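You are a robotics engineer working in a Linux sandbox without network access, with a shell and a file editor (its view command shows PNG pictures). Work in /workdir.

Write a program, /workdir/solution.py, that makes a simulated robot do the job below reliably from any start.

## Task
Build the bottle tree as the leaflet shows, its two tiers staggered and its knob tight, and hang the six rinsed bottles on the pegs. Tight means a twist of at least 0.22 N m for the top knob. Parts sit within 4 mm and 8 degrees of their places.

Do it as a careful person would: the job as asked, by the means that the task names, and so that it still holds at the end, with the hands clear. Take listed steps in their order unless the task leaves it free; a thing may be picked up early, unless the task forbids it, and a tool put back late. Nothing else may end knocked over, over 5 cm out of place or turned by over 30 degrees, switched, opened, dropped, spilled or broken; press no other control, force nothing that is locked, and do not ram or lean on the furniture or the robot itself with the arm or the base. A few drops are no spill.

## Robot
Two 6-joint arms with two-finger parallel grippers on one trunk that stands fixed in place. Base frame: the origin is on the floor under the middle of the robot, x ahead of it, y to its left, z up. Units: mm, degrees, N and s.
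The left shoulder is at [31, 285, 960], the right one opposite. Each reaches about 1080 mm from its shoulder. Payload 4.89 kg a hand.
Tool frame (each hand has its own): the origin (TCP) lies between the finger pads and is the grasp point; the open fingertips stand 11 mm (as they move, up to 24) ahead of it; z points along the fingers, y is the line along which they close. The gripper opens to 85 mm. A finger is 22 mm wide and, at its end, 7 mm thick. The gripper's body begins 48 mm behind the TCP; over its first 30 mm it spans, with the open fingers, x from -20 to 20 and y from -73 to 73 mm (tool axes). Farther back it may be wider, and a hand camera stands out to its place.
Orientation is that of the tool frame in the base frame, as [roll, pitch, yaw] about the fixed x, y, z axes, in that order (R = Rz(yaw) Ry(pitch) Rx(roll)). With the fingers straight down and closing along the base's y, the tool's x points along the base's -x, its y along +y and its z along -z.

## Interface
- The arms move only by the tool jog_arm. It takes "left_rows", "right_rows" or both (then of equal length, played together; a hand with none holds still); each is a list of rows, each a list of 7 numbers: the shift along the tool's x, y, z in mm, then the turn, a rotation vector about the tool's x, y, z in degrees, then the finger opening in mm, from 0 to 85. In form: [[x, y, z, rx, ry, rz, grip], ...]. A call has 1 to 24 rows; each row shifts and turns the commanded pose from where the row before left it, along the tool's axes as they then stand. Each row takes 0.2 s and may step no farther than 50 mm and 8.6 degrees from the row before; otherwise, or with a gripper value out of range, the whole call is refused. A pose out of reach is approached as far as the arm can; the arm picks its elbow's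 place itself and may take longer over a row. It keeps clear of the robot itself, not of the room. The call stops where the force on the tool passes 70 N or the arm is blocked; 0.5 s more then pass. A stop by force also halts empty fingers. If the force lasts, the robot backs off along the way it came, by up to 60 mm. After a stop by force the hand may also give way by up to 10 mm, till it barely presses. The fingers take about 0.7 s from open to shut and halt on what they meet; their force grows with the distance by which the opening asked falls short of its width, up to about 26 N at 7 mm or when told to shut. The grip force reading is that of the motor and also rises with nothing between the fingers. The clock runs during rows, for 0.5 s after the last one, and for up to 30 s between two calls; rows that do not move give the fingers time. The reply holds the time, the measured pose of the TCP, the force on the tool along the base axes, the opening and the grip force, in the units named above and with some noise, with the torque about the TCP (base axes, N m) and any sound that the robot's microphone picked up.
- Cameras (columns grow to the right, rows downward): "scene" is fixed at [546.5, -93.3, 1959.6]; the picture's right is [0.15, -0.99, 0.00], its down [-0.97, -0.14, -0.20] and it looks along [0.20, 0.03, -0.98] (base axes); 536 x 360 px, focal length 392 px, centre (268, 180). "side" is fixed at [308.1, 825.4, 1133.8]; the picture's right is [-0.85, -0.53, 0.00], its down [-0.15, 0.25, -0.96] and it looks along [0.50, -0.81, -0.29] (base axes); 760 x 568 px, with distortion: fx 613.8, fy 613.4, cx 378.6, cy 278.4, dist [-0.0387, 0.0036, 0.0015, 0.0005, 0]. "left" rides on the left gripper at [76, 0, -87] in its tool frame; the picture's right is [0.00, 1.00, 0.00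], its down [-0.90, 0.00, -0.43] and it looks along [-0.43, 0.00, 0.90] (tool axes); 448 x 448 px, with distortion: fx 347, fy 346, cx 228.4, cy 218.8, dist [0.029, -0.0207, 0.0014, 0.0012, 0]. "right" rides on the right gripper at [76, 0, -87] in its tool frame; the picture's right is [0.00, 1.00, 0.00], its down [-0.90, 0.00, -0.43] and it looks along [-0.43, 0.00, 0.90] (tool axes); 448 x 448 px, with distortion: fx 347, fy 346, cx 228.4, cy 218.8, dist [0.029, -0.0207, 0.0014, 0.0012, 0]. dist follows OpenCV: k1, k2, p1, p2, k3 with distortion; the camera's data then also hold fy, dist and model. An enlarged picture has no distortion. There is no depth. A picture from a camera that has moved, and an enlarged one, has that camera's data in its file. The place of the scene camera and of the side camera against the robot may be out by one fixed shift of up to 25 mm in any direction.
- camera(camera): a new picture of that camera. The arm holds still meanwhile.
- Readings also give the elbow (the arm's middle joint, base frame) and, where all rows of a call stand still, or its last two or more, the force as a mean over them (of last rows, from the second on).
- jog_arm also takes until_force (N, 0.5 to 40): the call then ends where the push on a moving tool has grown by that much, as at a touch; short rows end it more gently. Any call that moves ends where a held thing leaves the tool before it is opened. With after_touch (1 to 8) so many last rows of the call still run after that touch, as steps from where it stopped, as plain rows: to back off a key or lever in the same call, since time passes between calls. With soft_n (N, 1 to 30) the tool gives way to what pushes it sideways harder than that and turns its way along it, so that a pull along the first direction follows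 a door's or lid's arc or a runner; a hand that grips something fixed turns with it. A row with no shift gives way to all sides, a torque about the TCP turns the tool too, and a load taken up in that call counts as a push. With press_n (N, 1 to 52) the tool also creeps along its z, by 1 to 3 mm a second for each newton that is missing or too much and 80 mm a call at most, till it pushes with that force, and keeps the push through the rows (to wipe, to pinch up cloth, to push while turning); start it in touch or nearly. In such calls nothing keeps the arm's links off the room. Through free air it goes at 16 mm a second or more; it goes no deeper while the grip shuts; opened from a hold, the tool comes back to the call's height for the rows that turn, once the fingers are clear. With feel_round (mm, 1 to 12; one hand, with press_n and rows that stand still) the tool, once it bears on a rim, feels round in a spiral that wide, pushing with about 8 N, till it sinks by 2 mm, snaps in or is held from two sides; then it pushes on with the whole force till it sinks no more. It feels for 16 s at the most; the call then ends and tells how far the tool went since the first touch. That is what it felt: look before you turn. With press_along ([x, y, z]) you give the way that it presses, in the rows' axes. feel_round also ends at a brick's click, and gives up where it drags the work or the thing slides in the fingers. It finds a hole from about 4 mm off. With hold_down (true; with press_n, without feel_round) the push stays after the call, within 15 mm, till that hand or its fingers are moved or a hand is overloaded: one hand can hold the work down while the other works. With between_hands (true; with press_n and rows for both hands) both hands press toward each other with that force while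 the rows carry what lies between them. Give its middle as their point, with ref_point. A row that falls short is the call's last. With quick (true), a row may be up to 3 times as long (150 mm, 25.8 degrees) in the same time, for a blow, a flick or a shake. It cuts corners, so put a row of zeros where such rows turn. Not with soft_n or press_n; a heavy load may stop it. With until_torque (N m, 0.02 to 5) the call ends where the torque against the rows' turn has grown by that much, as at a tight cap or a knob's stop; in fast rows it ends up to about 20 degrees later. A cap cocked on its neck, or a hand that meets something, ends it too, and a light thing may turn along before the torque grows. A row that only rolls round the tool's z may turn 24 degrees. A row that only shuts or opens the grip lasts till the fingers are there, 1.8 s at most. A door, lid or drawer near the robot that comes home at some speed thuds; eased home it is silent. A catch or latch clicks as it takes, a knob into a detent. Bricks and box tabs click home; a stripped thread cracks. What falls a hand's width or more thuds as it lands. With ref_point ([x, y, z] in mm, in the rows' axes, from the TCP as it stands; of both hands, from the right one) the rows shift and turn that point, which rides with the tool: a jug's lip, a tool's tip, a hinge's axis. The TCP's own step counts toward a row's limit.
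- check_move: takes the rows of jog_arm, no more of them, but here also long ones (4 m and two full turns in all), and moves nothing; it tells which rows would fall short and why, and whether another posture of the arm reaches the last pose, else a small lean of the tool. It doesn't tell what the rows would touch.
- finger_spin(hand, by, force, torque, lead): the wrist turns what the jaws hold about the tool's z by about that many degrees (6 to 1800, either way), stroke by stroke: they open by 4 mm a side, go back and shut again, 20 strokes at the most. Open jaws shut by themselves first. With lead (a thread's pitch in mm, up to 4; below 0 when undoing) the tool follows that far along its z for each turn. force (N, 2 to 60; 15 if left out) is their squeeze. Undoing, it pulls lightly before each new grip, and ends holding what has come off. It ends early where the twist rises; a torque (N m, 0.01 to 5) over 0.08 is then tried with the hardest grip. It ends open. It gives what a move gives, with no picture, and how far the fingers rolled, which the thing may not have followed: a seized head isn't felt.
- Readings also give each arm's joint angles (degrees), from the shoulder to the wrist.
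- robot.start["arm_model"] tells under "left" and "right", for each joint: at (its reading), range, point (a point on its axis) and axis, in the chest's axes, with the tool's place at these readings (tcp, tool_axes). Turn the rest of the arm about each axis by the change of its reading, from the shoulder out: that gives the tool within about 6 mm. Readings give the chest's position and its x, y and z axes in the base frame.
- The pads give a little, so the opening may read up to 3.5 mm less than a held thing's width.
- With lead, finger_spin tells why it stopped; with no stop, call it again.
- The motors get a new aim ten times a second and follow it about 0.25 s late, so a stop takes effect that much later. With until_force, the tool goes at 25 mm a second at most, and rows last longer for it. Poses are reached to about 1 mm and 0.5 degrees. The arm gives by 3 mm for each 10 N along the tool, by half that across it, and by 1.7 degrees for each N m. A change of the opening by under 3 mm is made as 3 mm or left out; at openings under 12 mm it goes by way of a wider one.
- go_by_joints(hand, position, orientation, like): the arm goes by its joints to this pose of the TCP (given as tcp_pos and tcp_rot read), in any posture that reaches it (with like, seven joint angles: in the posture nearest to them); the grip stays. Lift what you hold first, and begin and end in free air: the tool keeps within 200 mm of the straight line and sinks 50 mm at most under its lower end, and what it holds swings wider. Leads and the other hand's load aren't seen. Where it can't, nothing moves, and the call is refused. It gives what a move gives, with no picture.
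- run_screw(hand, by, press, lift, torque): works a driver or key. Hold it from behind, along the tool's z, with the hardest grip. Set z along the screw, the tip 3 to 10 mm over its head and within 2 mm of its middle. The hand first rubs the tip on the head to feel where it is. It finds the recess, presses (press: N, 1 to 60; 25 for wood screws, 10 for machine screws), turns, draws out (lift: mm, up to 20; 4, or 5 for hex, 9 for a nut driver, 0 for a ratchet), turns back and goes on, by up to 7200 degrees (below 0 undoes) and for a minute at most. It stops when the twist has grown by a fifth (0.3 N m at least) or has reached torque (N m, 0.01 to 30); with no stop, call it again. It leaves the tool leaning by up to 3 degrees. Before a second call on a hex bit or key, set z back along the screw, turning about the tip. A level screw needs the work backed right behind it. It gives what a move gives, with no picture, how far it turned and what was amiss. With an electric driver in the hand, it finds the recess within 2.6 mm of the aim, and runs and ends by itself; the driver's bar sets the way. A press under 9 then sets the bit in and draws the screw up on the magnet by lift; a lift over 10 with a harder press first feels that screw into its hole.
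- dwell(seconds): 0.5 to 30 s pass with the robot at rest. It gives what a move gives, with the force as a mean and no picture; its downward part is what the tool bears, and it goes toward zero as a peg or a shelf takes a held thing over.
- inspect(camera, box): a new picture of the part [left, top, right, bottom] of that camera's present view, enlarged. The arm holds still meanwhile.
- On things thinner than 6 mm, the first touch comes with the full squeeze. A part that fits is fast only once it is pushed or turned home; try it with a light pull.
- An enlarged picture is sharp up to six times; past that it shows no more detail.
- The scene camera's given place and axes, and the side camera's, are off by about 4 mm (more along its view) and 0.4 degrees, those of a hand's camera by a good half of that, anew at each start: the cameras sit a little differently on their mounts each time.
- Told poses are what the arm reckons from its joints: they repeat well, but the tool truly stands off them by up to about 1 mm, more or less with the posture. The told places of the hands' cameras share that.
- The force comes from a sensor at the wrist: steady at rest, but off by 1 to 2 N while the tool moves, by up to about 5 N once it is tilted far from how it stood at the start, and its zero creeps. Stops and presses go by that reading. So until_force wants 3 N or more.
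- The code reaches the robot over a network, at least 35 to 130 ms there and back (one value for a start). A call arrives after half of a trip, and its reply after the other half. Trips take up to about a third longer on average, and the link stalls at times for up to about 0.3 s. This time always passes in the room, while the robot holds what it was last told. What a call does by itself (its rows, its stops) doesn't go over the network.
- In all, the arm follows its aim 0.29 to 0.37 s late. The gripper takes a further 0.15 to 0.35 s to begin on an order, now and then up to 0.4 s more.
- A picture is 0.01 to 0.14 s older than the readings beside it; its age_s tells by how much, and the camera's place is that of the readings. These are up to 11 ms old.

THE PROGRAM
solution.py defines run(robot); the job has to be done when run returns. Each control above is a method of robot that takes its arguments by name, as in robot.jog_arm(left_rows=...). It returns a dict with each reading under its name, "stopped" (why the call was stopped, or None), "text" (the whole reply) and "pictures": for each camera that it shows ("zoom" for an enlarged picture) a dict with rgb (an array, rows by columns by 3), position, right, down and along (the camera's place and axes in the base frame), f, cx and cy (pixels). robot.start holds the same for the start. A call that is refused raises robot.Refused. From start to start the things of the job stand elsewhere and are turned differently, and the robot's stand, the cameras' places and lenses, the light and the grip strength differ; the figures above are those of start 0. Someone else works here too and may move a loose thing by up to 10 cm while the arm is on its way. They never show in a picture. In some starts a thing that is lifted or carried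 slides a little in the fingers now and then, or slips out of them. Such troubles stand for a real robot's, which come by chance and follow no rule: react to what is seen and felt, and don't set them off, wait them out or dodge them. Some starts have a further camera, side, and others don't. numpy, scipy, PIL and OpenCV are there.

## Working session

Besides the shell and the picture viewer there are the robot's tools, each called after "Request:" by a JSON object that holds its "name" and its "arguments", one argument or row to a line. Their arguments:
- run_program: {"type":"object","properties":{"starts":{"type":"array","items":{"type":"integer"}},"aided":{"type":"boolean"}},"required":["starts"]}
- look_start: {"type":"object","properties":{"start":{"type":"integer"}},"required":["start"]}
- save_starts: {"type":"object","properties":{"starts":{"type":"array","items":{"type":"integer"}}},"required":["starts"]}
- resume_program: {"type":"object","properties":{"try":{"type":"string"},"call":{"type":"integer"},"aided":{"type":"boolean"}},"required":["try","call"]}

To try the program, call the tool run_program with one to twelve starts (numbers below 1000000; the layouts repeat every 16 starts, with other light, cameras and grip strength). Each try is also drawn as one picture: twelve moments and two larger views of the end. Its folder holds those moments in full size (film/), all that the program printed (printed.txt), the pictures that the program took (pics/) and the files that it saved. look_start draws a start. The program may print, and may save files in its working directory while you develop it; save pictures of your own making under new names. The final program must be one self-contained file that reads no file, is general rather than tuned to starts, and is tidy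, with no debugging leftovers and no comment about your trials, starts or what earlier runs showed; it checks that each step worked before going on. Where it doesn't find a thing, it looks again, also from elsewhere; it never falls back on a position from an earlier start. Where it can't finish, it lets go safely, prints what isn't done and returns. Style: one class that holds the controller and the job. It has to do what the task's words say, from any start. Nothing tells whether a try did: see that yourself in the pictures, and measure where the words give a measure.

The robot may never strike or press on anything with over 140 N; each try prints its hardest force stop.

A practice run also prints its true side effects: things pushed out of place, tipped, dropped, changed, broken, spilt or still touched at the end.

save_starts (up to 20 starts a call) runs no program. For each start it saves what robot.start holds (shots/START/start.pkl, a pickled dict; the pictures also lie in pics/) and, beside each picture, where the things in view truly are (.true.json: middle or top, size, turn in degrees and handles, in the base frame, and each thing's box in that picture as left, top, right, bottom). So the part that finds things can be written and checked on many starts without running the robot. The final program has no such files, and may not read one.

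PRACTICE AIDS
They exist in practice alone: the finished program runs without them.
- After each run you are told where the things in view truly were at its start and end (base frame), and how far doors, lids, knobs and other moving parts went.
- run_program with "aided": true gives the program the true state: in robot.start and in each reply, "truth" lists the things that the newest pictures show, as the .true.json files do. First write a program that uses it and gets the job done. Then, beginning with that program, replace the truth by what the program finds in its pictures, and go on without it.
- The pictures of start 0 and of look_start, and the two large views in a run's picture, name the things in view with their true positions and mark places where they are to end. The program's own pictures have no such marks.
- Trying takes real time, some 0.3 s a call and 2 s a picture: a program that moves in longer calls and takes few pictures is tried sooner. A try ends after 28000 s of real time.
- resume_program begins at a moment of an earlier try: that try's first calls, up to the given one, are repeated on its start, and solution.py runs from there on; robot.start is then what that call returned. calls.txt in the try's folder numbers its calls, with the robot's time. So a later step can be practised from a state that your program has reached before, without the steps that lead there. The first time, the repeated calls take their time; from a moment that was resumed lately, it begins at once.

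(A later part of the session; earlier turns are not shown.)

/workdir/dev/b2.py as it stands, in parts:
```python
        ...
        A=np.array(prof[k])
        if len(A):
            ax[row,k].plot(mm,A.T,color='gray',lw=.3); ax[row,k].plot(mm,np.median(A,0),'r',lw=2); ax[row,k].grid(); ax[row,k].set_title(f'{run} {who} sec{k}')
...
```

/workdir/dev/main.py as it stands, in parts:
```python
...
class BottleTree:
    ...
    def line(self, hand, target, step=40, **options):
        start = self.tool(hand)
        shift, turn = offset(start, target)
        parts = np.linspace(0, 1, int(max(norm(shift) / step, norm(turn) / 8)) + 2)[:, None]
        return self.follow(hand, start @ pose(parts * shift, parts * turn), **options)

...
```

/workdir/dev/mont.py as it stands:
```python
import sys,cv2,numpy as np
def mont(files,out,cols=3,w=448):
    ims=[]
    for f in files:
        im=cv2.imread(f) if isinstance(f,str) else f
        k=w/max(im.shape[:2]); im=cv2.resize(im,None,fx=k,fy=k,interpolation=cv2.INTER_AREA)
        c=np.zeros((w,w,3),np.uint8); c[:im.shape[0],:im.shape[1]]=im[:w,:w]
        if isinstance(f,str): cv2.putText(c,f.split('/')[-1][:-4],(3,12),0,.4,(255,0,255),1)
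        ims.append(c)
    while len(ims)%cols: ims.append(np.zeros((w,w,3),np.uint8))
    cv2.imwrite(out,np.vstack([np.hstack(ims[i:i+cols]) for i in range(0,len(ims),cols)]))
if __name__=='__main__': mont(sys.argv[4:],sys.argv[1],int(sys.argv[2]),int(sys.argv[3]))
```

View /tmp/a.png

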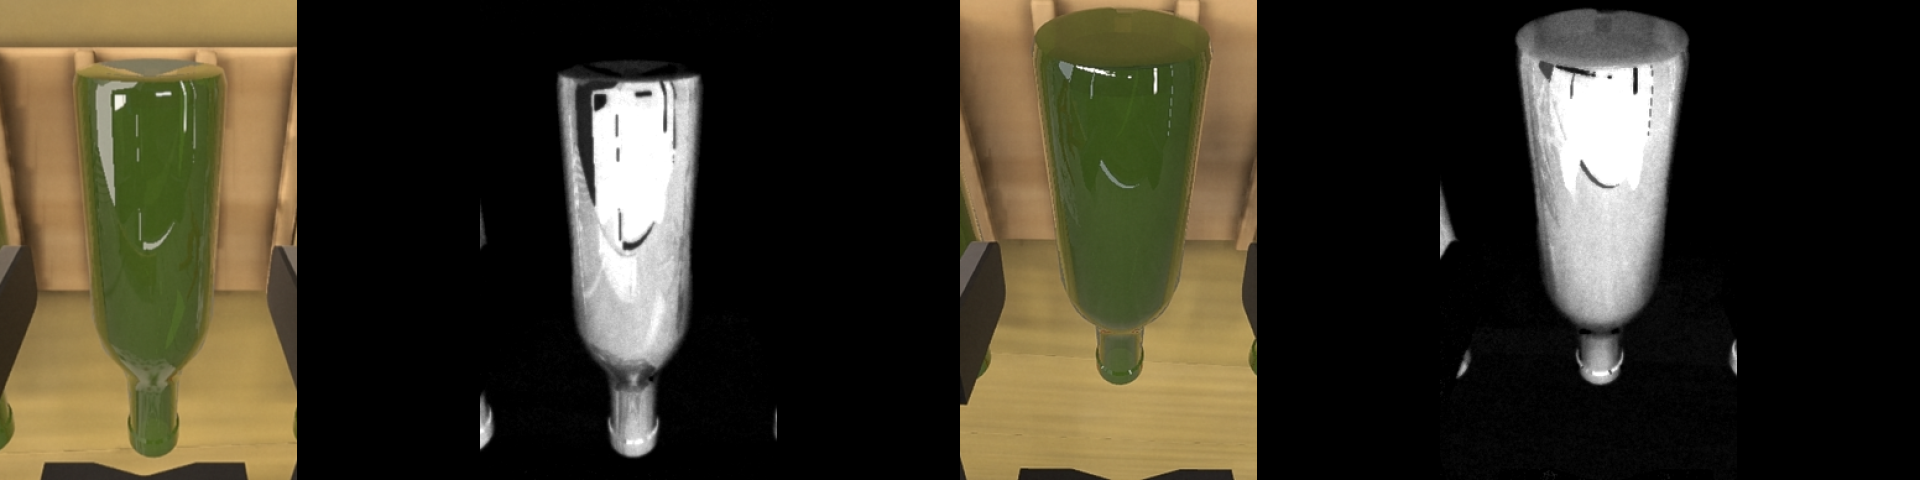

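```bash
cd /workdir/dev; cat > plot.py <<'E'
import numpy as np,cv2
def plot(x,Ys,title,ylim,size=(300,220),med=True):
    im=np.full((size[1],size[0],3),255,np.uint8)
    fx=lambda v:(v-x[0])/(x[-1]-x[0])*(size[0]-1); fy=lambda v:(ylim[1]-v)/(ylim[1]-ylim[0])*(size[1]-1)
    for v in range(int(x[0]),int(x[-1])+1,2): cv2.line(im,(int(fx(v)),0),(int(fx(v)),size[1]),(0,0,0) if v==0 else (220,220,220))
    for v in np.arange(-1,2,.5): cv2.line(im,(0,int(fy(v))),(size[0],int(fy(v))),(0,0,0) if v==0 else (220,220,220))
    for y in Ys[::max(1,len(Ys)//40)]: cv2.polylines(im,[np.c_[fx(x),fy(y)].astype(np.int32)],False,(160,160,160),1,cv2.LINE_AA)
    if med and len(Ys): cv2.polylines(im,[np.c_[fx(x),fy(np.median(Ys,0))].astype(np.int32)],False,(0,0,255),2,cv2.LINE_AA)
    cv2.putText(im,title,(3,12),0,.4,(0,0,0)); cv2.rectangle(im,(0,0),(size[0]-1,size[1]-1),(255,0,0)); return im
E
sed -i '/matplotlib/d; /^fig,ax/d; /plt.tight/d' b2.py
python3 - <<'E'
s=open('/workdir/dev/b2.py').read()
s=s.replace("row=0","row=0; ims=[]\nfrom plot import plot")
i=s.index("        if len(A):"); j=s.index("    row+=1")
s=s[:i]+"        ims.append(plot(mm,A,f'{run} {who} sec{k}',(-.8,1.6)))\n"+s[j:]+"cv2.imwrite('/tmp/a.png',np.vstack([np.hstack(ims[i:i+5]) for i in range(0,len(ims),5)]))\n"
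open('/workdir/dev/b2.py','w').write(s)
E
python3 b2.py
```

```text
(no output)
```

View /tmp/a.png

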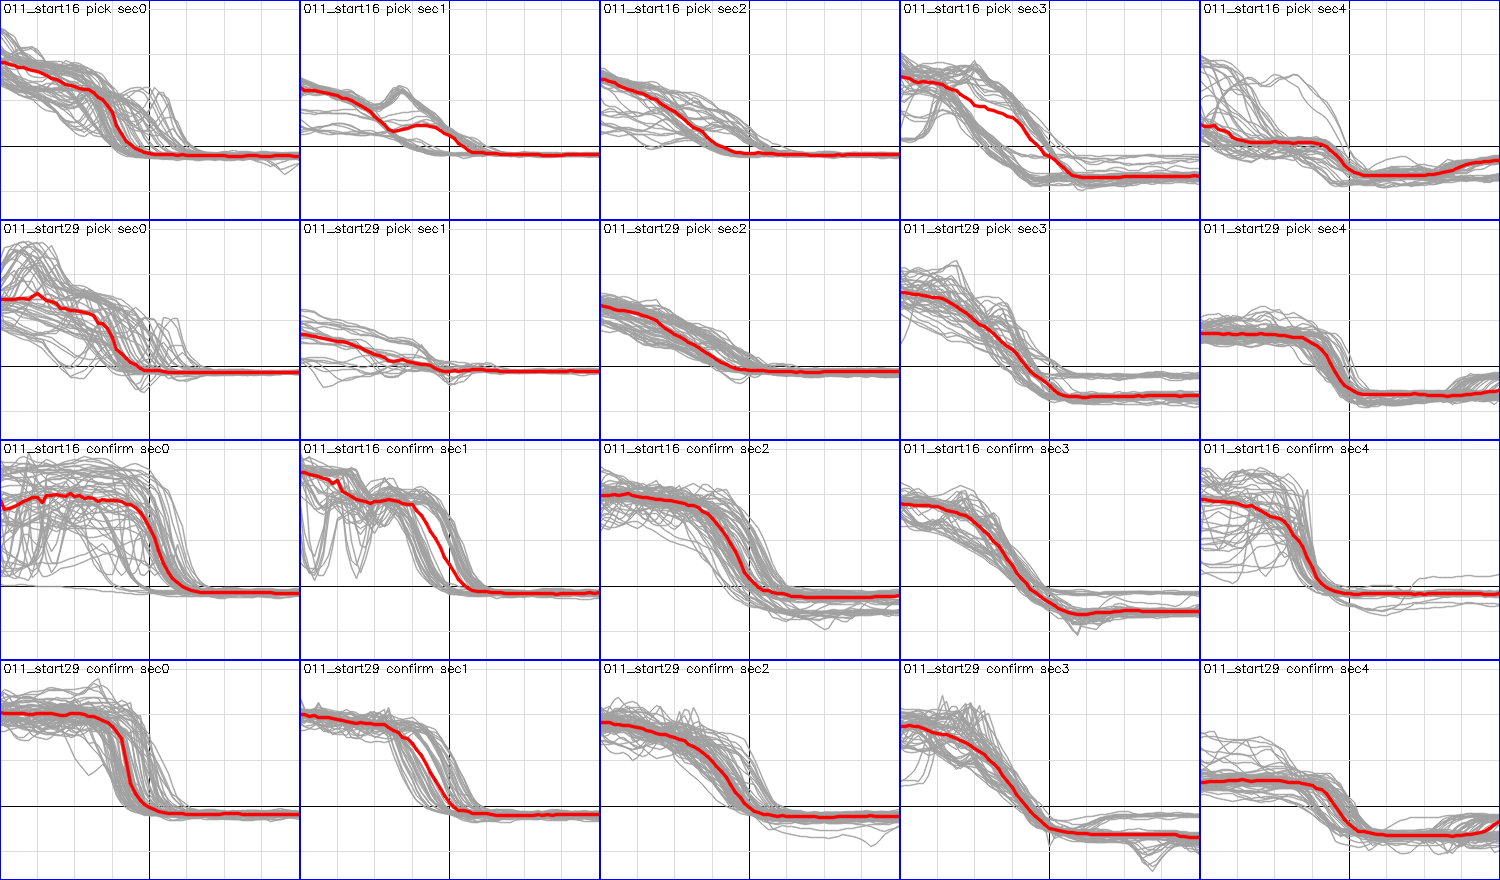

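```bash
cd /workdir/dev; grep -n "knob" ../runs/011_start22/moves.txt | grep fit; python3 replay.py 011_start22 74 $(grep "pick knob" ../runs/011_start22/moves.txt | sed 's/ *fit\([0-9]*\).*/\1/') $(grep "measure_hold knob" ../runs/011_start22/moves.txt | head -1| sed 's/ *fit\([0-9]*\).*/\1/')
```

```text
30:  fit16 confirm knob seen 50 sup 0.96 at (653.1 -39.8 740.9) moved (0.5 -3.0 -0.0 0.0 -0.0 0.5) err (0.1 -0.8 1.4)
65:  fit30 find_loose knob seen 8 sup 0.88 at (653.1 -39.4 740.9) moved (0.0 0.4 0.0 0.0 -0.0 0.0) err (0.1 -0.4 1.4)
94:  fit43 find_loose knob seen 8 sup 0.88 at (653.2 -39.4 740.9) moved (0.1 0.4 0.0 0.0 -0.0 0.0) err (0.2 -0.4 1.4)
129:  fit56 find_loose knob seen 8 sup 0.88 at (653.2 -39.4 740.9) moved (0.1 0.4 0.0 0.0 -0.0 0.0) err (0.2 -0.4 1.4)
156:  fit66 find_loose knob seen 8 sup 0.88 at (653.2 -39.4 740.9) moved (0.1 0.4 0.0 0.0 -0.0 0.0) err (0.2 -0.4 1.4)
159:  fit67 pick knob seen 111 sup 0.82 at (654.3 -39.5 739.5) moved (1.3 0.3 -1.5 0.1 0.1 1.2) err (1.3 -0.5 -0.0)
166:  fit68 measure_hold knob seen 129 sup 0.76 at (886.7 -44.8 941.3) moved (-0.5 -0.0 0.5 0.1 0.4 -0.3) err (0.7 0.2 0.8)
177:  fit69 measure_hold knob seen 130 sup 0.75 at (887.3 -45.3 943.3) moved (-0.1 -0.6 0.6 -0.2 0.1 -0.5) err (0.3 -0.3 0.8)
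188:  fit70 measure_hold knob seen 129 sup 0.76 at (888.1 -45.6 942.2) moved (-0.1 0.4 -0.1 0.1 -0.2 -0.5) err (1.1 -0.6 0.7)
199:  fit71 measure_hold knob seen 132 sup 0.74 at (887.8 -45.7 942.4) moved (0.0 -0.1 -0.0 0.1 0.4 -0.6) err (0.8 -0.7 0.9)
207:  fit72 measure_hold knob seen 131 sup 0.76 at (887.8 -46.5 942.2) moved (-0.0 -0.1 0.4 -0.2 0.1 -0.6) err (0.8 -0.5 0.7)
220:  fit73 seen_on knob seen 208 sup 0.53 at (886.0 -44.7 921.8) moved (1.4 -1.2 -3.0 1.5 -3.1 -0.1) err (0.0 -0.7 -0.7)
324:  fit74 seen_on knob seen 204 sup 0.49 at (886.6 -44.7 911.9) moved (-0.7 1.1 -3.9 -0.4 -1.5 -0.3) err (1.6 0.3 -1.6)
74 seen_on [('knob', 204, np.float64(0.49))]
67 pick [('knob', 111, np.float64(0.82))]
68 measure_hold [('knob', 129, np.float64(0.76)), ('base', 1057, np.float64(0.78))]
```

View /tmp/a.png

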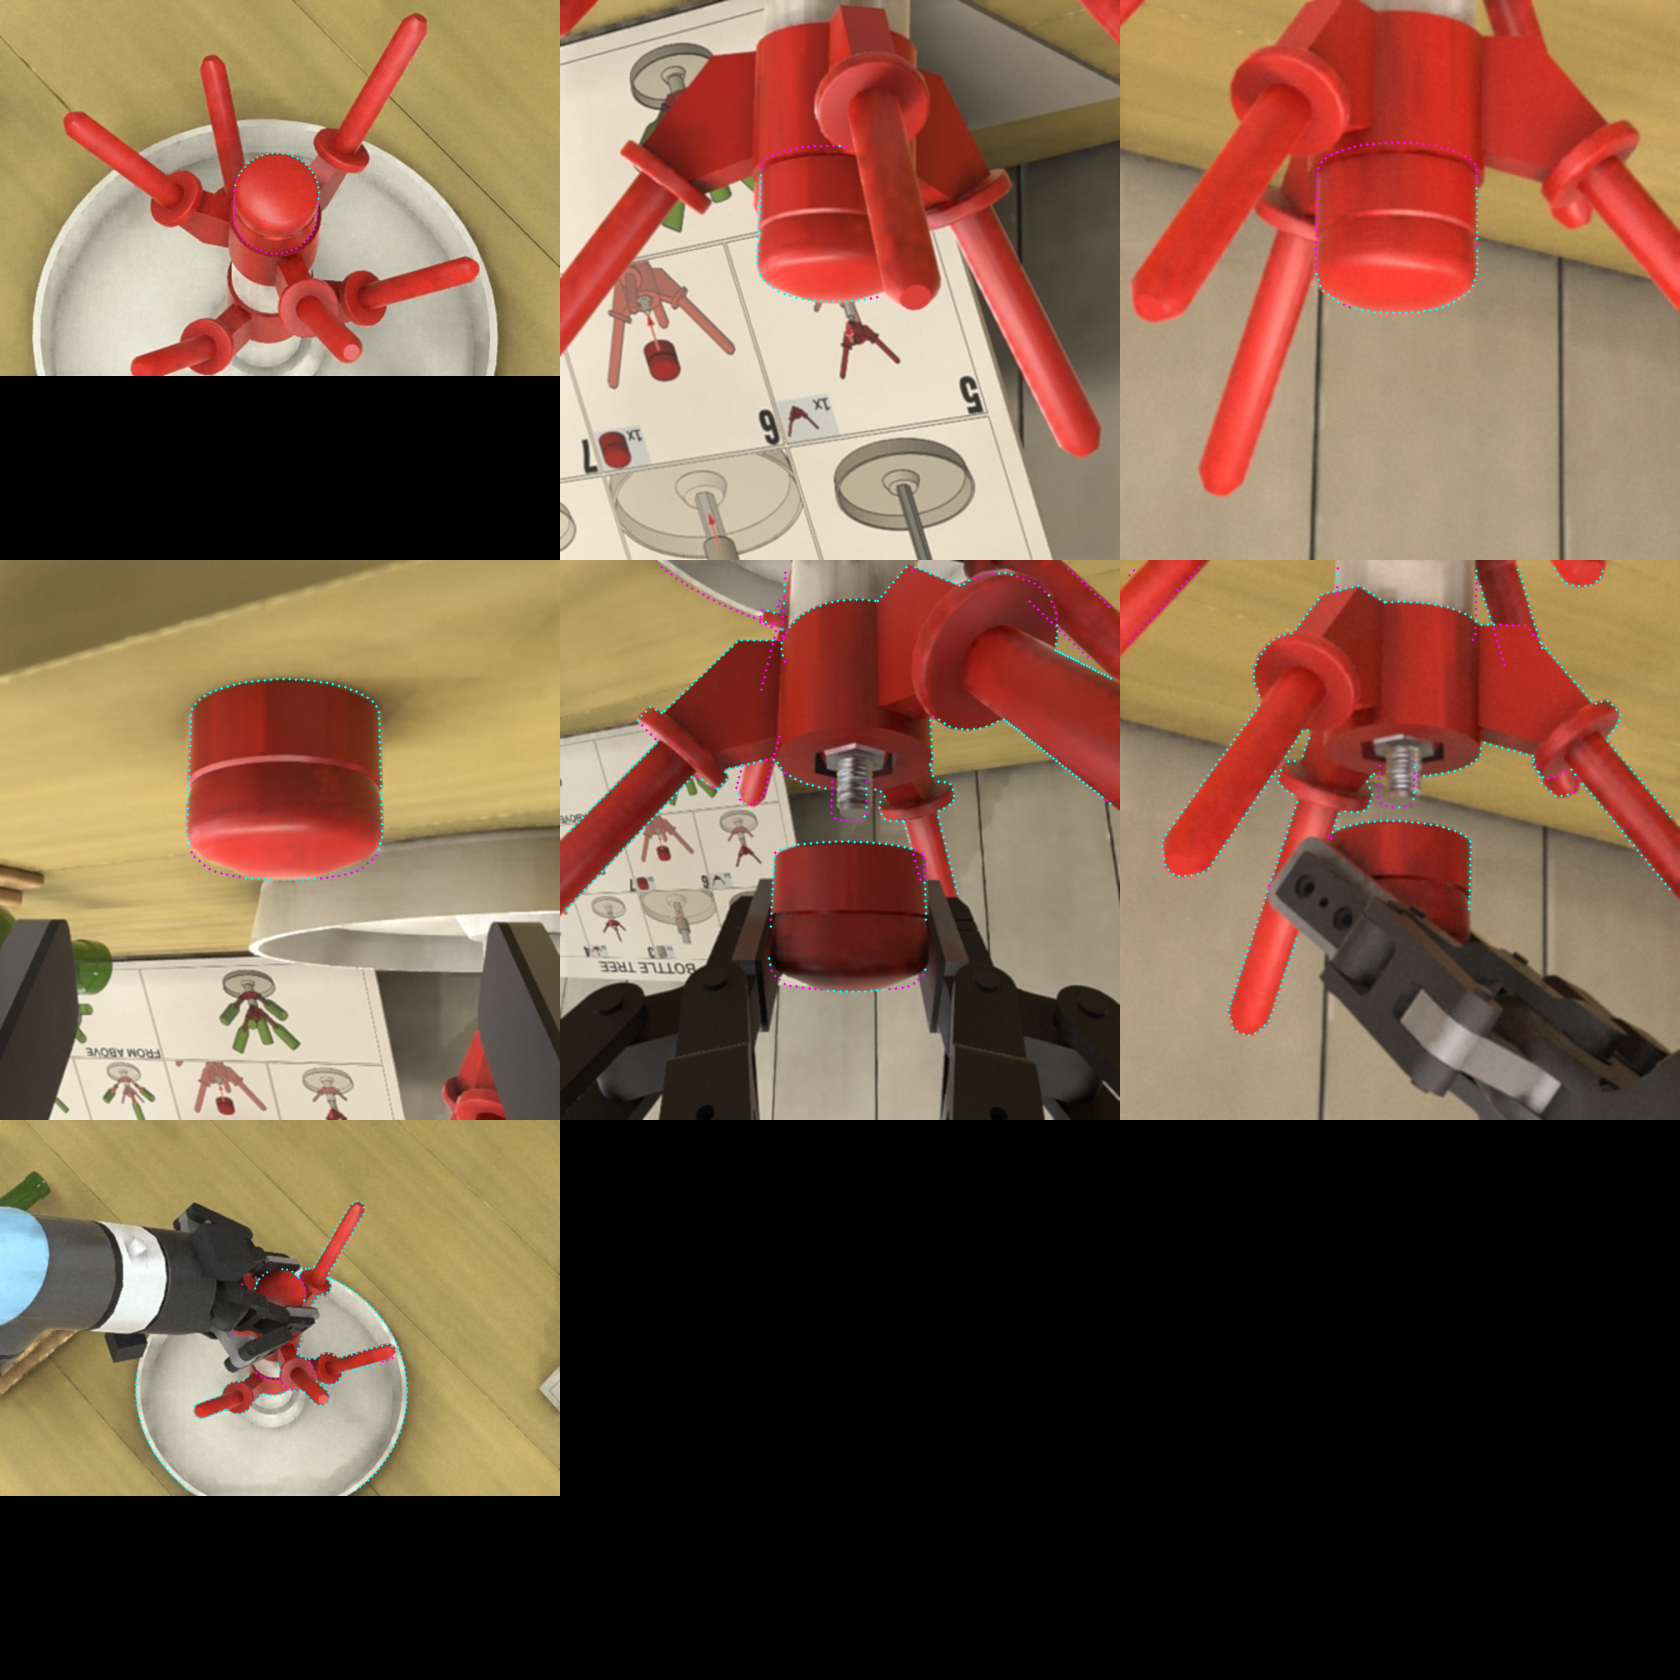

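```bash
cd /workdir/dev; sed -n 163,232p ../runs/011_start22/moves.txt | cut -c1-190; sed -n 300,324p ../runs/011_start22/moves.txt | cut -c1-190
```

```text
155 215.3 l line<pick<mount 4 (654.0 -39.6 836.2) F (-0.7 -0.3 -1.3) M [0.01, -0.15, 0.05] g 39.6  
156 217.4 l travel<put<mount 6 (654.9 -40.2 1076.5) F (-0.7 -0.3 -1.0) M [0.01, -0.14, 0.06] g 39.6  
157 219.5 l travel<put<mount 7 (887.5 -45.7 966.3) F (-1.6 -0.2 -0.9) M [0.0, -0.2, 0.06] g 39.6  
  fit68 measure_hold knob seen 129 sup 0.76 at (886.7 -44.8 941.3) moved (-0.5 -0.0 0.5 0.1 0.4 -0.3) err (0.7 0.2 0.8)
  fit68 measure_hold base seen 1057 sup 0.78 at (887.0 -45.0 741.4) moved (-0.3 0.5 0.6 0.1 0.1 0.1) err (1.0 -1.0 1.4) yaw 0.2
161 221.0 l line<settle<put 1 (888.5 -46.4 966.3) F (-0.6 -0.1 -1.1) M [-0.01, -0.13, 0.01] g 39.6  
162 222.8 l line<slide<put 5 (887.5 -45.5 952.2) F (-0.9 0.6 0.2) M [0.03, -0.09, 0.03] g 39.6  
163 223.7 l line<slide<put 1 (888.4 -46.1 953.1) F (-2.1 1.3 0.7) M [0.08, -0.13, 0.09] g 39.6  
164 225.3 l line<slide<put 4 (888.6 -46.0 953.1) F (-2.6 1.8 0.8) M [0.08, -0.06, 0.04] g 39.6 stopped in row 4 (left hand): the force on the tool changed by as much stopped in row 4 (left h
165 227.1 l line<slide<put 4 (888.6 -45.8 952.7) F (-1.4 0.9 -0.2) M [0.03, -0.13, 0.04] g 39.6 stopped in row 4 (left hand): the force on the tool changed by as much stopped in row 4 (left 
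166 228.7 l line<slide<put 4 (888.8 -46.0 953.0) F (-2.1 1.7 0.1) M [0.04, -0.13, 0.04] g 39.6 stopped in row 4 (left hand): the force on the tool changed by as much stopped in row 4 (left h
167 229.8 l line<put<mount 2 (889.1 -46.3 965.8) F (-1.0 -0.4 -1.5) M [0.01, -0.21, 0.08] g 39.6  
168 230.8 l line<settle<put 1 (887.6 -46.3 966.5) F (-0.5 0.1 -1.3) M [-0.04, -0.15, -0.01] g 39.6  
169 232.5 l line<settle<put 1 (888.4 -45.4 967.8) F (-0.8 -0.3 -0.9) M [0.02, -0.14, 0.04] g 39.6  
  fit69 measure_hold knob seen 130 sup 0.75 at (887.3 -45.3 943.3) moved (-0.1 -0.6 0.6 -0.2 0.1 -0.5) err (0.3 -0.3 0.8)
  fit69 measure_hold base seen 1023 sup 0.80 at (886.6 -45.3 741.7) moved (-0.4 -0.2 0.4 0.1 0.0 0.0) err (0.6 -1.3 1.7) yaw 0.2
173 234.0 l line<settle<put 1 (889.0 -46.2 966.8) F (-1.2 0.2 -0.7) M [-0.01, -0.16, 0.02] g 39.6  
174 235.8 l line<slide<put 5 (888.4 -45.3 952.3) F (-1.8 1.1 0.9) M [0.05, -0.09, 0.03] g 39.6  
175 236.7 l line<slide<put 1 (888.3 -45.7 952.8) F (-1.9 2.2 1.1) M [0.15, -0.11, 0.09] g 39.6  
176 238.2 l line<slide<put 4 (888.0 -45.7 952.7) F (-1.7 0.4 0.0) M [0.05, -0.12, 0.06] g 39.6 stopped in row 4 (left hand): the force on the tool changed by as much stopped in row 4 (left h
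177 239.8 l line<slide<put 4 (888.1 -45.7 952.7) F (-1.3 0.6 -0.3) M [0.04, -0.13, 0.06] g 39.6 stopped in row 4 (left hand): the force on the tool changed by as much stopped in row 4 (left 
178 241.4 l line<slide<put 4 (888.2 -45.8 952.8) F (-1.2 0.4 -0.5) M [0.02, -0.12, 0.02] g 39.6 stopped in row 4 (left hand): the force on the tool changed by as much stopped in row 4 (left 
179 242.5 l line<put<mount 2 (889.1 -46.8 966.7) F (-1.1 -0.4 -1.7) M [-0.01, -0.24, 0.06] g 39.6  
180 243.4 l line<settle<put 1 (888.6 -45.8 965.6) F (-0.8 0.2 -0.6) M [-0.02, -0.11, 0.02] g 39.6  
181 244.4 l line<settle<put 1 (888.7 -46.2 966.8) F (-1.3 0.1 -0.9) M [-0.02, -0.18, 0.02] g 39.6  
  fit70 measure_hold knob seen 129 sup 0.76 at (888.1 -45.6 942.2) moved (-0.1 0.4 -0.1 0.1 -0.2 -0.5) err (1.1 -0.6 0.7)
  fit70 measure_hold base seen 1039 sup 0.78 at (886.7 -45.1 741.8) moved (0.1 0.1 0.1 0.0 0.0 0.0) err (0.7 -1.1 1.8) yaw 0.2
185 245.9 l line<settle<put 1 (888.0 -47.1 966.4) F (-1.1 -0.2 -1.0) M [0.01, -0.17, 0.04] g 39.6  
186 246.8 l line<settle<put 1 (889.4 -45.4 966.3) F (-0.6 -0.3 -1.0) M [0.01, -0.14, 0.05] g 39.6  
187 248.5 l line<slide<put 5 (888.0 -45.9 952.9) F (-0.8 0.0 -0.7) M [0.0, -0.11, 0.02] g 39.6  
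188 249.4 l line<slide<put 1 (888.6 -45.9 952.7) F (-1.3 1.0 0.7) M [0.02, -0.09, 0.04] g 39.6  
189 251.1 l line<slide<put 4 (888.2 -45.8 952.4) F (-1.6 1.0 0.0) M [0.03, -0.1, 0.03] g 39.6 stopped in row 4 (left hand): the force on the tool changed by as much stopped in row 4 (left ha
190 252.7 l line<slide<put 4 (888.1 -45.9 952.4) F (-1.5 0.7 0.4) M [0.1, -0.11, 0.09] g 39.6 stopped in row 4 (left hand): the force on the tool changed by as much stopped in row 4 (left ha
191 254.3 l line<slide<put 4 (888.2 -45.9 952.6) F (-1.7 0.4 -0.4) M [0.05, -0.17, 0.07] g 39.6 stopped in row 4 (left hand): the force on the tool changed by as much stopped in row 4 (left 
192 255.4 l line<put<mount 2 (889.3 -46.9 966.5) F (-0.4 -0.2 -1.3) M [-0.01, -0.15, 0.02] g 39.6  
193 256.3 l line<settle<put 1 (888.7 -46.1 967.0) F (-0.7 -0.3 -0.9) M [0.03, -0.11, 0.04] g 39.6  
  fit71 measure_hold knob seen 132 sup 0.74 at (887.8 -45.7 942.4) moved (0.0 -0.1 -0.0 0.1 0.4 -0.6) err (0.8 -0.7 0.9)
  fit71 measure_hold base seen 1023 sup 0.80 at (886.4 -45.1 741.7) moved (-0.3 0.1 -0.1 0.0 0.0 0.0) err (0.4 -1.1 1.7) yaw 0.2
197 258.6 l line<slide<put 5 (888.1 -45.8 952.6) F (-1.4 2.0 1.1) M [0.04, -0.1, -0.01] g 39.6  
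198 259.5 l line<slide<put 1 (888.0 -45.9 952.6) F (-0.8 2.6 2.3) M [0.08, -0.09, 0.02] g 39.6  
199 261.2 l line<slide<put 4 (888.1 -45.7 952.4) F (-2.4 2.6 1.5) M [0.11, -0.05, 0.05] g 39.6 stopped in row 4 (left hand): the force on the tool changed by as much stopped in row 4 (left h
200 262.9 l line<slide<put 4 (888.0 -45.7 952.6) F (-2.9 2.6 1.0) M [0.06, -0.09, 0.05] g 39.6 stopped in row 4 (left hand): the force on the tool changed by as much stopped in row 4 (left h
201 264.7 l line<slide<put 4 (888.1 -45.6 952.5) F (-3.0 2.2 1.4) M [0.11, -0.08, 0.08] g 39.6 stopped in row 4 (left hand): the force on the tool changed by as much stopped in row 4 (left h
202 265.9 l line<put<mount 2 (888.8 -46.7 966.4) F (-0.7 0.0 -1.1) M [-0.03, -0.15, 0.01] g 39.6  
  fit72 measure_hold knob seen 131 sup 0.76 at (887.8 -46.5 942.2) moved (-0.0 -0.1 0.4 -0.2 0.1 -0.6) err (0.8 -0.5 0.7)
  fit72 measure_hold base seen 1028 sup 0.79 at (886.5 -45.2 741.8) moved (0.1 -0.1 0.1 -0.0 -0.0 -0.0) err (0.5 -1.2 1.8) yaw 0.2
206 267.4 l line<settle<put 1 (888.8 -46.8 966.3) F (-1.1 -0.2 -1.2) M [-0.01, -0.19, 0.03] g 39.6  
207 268.3 l line<settle<put 1 (888.1 -46.0 965.6) F (-1.0 -0.2 -0.8) M [-0.01, -0.14, 0.03] g 39.6  
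208 270.0 l line<slide<put 5 (888.9 -46.1 952.8) F (-1.3 0.9 0.8) M [0.07, -0.05, 0.06] g 39.6  
209 270.9 l line<slide<put 1 (888.1 -45.5 952.3) F (-1.4 1.6 1.6) M [0.0, -0.14, 0.01] g 39.6  
210 272.6 l line<slide<put 4 (887.8 -44.4 948.1) F (-2.6 2.1 -5.1) M [0.01, -0.16, 0.05] g 39.6 stopped in row 4 (left hand): the force on the tool changed by as much stopped in row 4 (left 
211 273.9 l line<slide<put 2 (888.2 -45.3 951.7) F (-1.0 0.4 -0.8) M [0.03, -0.14, 0.04] g 39.6 stopped in row 2 (left hand): the force on the tool changed by as much stopped in row 2 (left 
212 275.2 l line<slide<put 3 (888.1 -45.3 948.7) F (-2.1 3.5 1.3) M [0.02, -0.14, -0.02] g 39.6  
213 276.9 l grip<put<mount 1 (888.0 -45.2 948.7) F (-0.9 0.1 -0.3) M [-0.01, -0.12, 0.01] g 54.5  
214 278.5 l line<put<mount 4 (844.8 -31.0 985.4) F (-1.2 -0.3 -0.5) M [0.03, -0.17, 0.04] g 54.5  
215 279.7 l travel<park<mount 2 (844.4 -30.7 1045.4) F (-1.1 0.0 -0.7) M [-0.02, -0.18, 0.03] g 54.5  
216 284.0 l travel<park<mount 17 (478.6 326.1 1113.5) F (0.2 -0.4 -0.1) M [0.06, 0.0, 0.03] g 54.5  
  fit73 seen_on knob seen 208 sup 0.53 at (886.0 -44.7 921.8) moved (1.4 -1.2 -3.0 1.5 -3.1 -0.1) err (0.0 -0.7 -0.7)
220 288.9 r travel<tighten<fasten 18 (886.3 -52.9 982.6) F (0.0 0.1 0.7) M [-0.04, -0.02, -0.02] g 54.0  
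221 290.9 r line<tighten<fasten 4 (886.5 -45.6 952.5) F (0.2 -0.2 0.3) M [0.01, 0.01, 0.0] g 54.0  
222 292.4 r grip<tighten<fasten 1 (886.6 -45.7 952.6) F (1.2 -0.2 0.7) M [-0.01, 0.04, 0.01] g 39.6  
223 296.6 r swing<tighten<fasten 17 (886.1 -43.4 952.2) F (-6.6 2.4 0.2) M [0.36, -0.04, 0.05] g 39.6  
224 298.3 r grip<tighten<fasten 1 (886.1 -43.5 952.2) F (0.1 -0.3 0.2) M [0.03, 0.0, 0.01] g 54.5  
225 300.4 r swing<tighten<fasten 7 (886.1 -46.8 952.6) F (0.7 0.3 0.5) M [-0.07, 0.09, 0.02] g 54.5  
226 301.4 r line<settle<tighten 1 (887.8 -45.3 952.2) F (0.0 -0.4 0.1) M [0.03, -0.02, -0.01] g 54.5  
227 302.3 r line<settle<tighten 1 (886.4 -45.4 952.8) F (0.3 0.1 0.5) M [-0.04, 0.02, -0.02] g 54.5  
228 303.6 r grip<tighten<fasten 1 (887.1 -44.8 953.2) F (4.3 0.4 0.9) M [-0.02, -0.05, 0.01] g 39.6  
229 307.7 r swing<tighten<fasten 17 (886.3 -43.4 952.7) F (0.6 4.6 1.2) M [0.25, -0.13, 0.05] g 39.6  
230 309.5 r grip<tighten<fasten 1 (886.3 -43.3 952.7) F (-0.2 -0.4 0.7) M [0.07, -0.02, 0.01] g 53.5  
231 311.6 r swing<tighten<fasten 7 (885.3 -46.9 951.2) F (0.4 0.4 0.3) M [-0.06, 0.04, 0.01] g 53.5  
299 448.1 r swing<tighten<fasten 7 (886.5 -46.0 945.0) F (0.3 -0.1 0.1) M [0.01, 0.04, -0.01] g 54.5  
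300 449.0 r line<settle<tighten 1 (886.8 -46.1 945.0) F (0.3 -0.1 0.3) M [0.0, 0.03, -0.01] g 54.5  
301 449.9 r line<settle<tighten 1 (886.7 -44.7 945.0) F (0.3 -0.1 0.1) M [0.0, 0.02, -0.01] g 54.5  
302 451.4 r grip<tighten<fasten 1 (887.0 -44.8 945.1) F (1.8 0.0 0.5) M [-0.02, 0.07, 0.0] g 39.6  
303 455.6 r swing<tighten<fasten 17 (886.6 -44.7 944.8) F (6.7 1.0 0.5) M [0.06, 0.01, 0.05] g 39.6  
304 457.7 r grip<tighten<fasten 1 (886.7 -44.7 944.8) F (-0.2 -0.7 0.3) M [0.1, -0.01, 0.03] g 54.7  
305 460.0 r swing<tighten<fasten 7 (885.6 -45.5 943.4) F (0.5 0.0 -0.1) M [-0.01, 0.06, 0.01] g 54.7  
306 460.9 r line<settle<tighten 1 (886.4 -44.7 945.4) F (-0.2 0.1 0.3) M [-0.03, -0.05, -0.02] g 54.7  
307 461.8 r line<settle<tighten 1 (887.3 -45.3 944.3) F (0.3 0.1 0.3) M [-0.03, 0.01, -0.01] g 54.7  
308 463.4 r grip<tighten<fasten 1 (886.9 -45.2 944.5) F (0.8 0.4 0.9) M [-0.04, 0.07, -0.01] g 39.6  
309 467.5 r swing<tighten<fasten 17 (886.2 -44.3 944.5) F (-0.7 3.8 0.0) M [0.1, 0.01, 0.12] g 39.6  
310 469.2 r grip<tighten<fasten 1 (886.3 -44.3 944.5) F (-0.3 -0.4 0.1) M [0.05, -0.06, 0.02] g 54.5  
311 471.4 r swing<tighten<fasten 7 (886.0 -46.0 943.9) F (0.5 -0.2 0.6) M [0.0, 0.06, 0.0] g 54.5  
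312 472.3 r line<settle<tighten 1 (886.4 -45.7 943.7) F (0.2 -0.1 0.5) M [-0.01, 0.02, -0.01] g 54.5  
313 473.6 r grip<tighten<fasten 1 (886.7 -46.1 943.6) F (-1.6 -0.4 0.5) M [-0.03, 0.12, 0.0] g 39.6  
314 475.1 r swing<tighten<fasten 17 (886.4 -46.0 943.6) F (-0.2 -0.8 -0.1) M [-0.18, -0.02, -0.34] g 39.6 stopped in row 4 (right hand): the torque grew by the amount asked; th stopped in ro
315 476.0 r swing<tighten<fasten 1 (886.3 -46.0 943.6) F (-1.6 -3.4 0.4) M [0.11, 0.26, 0.47] g 39.6  
316 477.0 r swing<tighten<fasten 1 (886.6 -45.3 943.6) F (-0.4 -5.4 -0.1) M [-0.02, 0.12, 0.37] g 39.6  
317 478.5 r swing<tighten<fasten 1 (886.9 -44.2 943.7) F (5.2 -2.2 0.3) M [0.38, 0.13, 0.03] g 39.6  
318 479.4 r swing<tighten<fasten 1 (886.6 -44.4 943.7) F (3.1 0.5 0.3) M [-0.18, -0.17, 0.55] g 39.6  
319 480.8 r grip<tighten<fasten 1 (886.2 -44.6 944.7) F (0.8 -0.1 0.3) M [-0.01, 0.11, 0.01] g 54.0  
320 481.7 r grip<tighten<fasten 1 (886.2 -44.7 944.6) F (0.9 -0.1 0.1) M [0.0, 0.11, 0.0] g 54.0  
321 483.2 r line<tighten<fasten 4 (876.5 -57.2 1002.2) F (0.8 -0.3 0.0) M [0.03, 0.1, 0.0] g 54.0  
322 487.4 r travel<park<fasten 17 (478.5 -326.5 1112.9) F (1.2 -0.9 0.2) M [0.07, 0.1, 0.12] g 54.0  
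  fit74 seen_on knob seen 204 sup 0.49 at (886.6 -44.7 911.9) moved (-0.7 1.1 -3.9 -0.4 -1.5 -0.3) err (1.6 0.3 -1.6)
```

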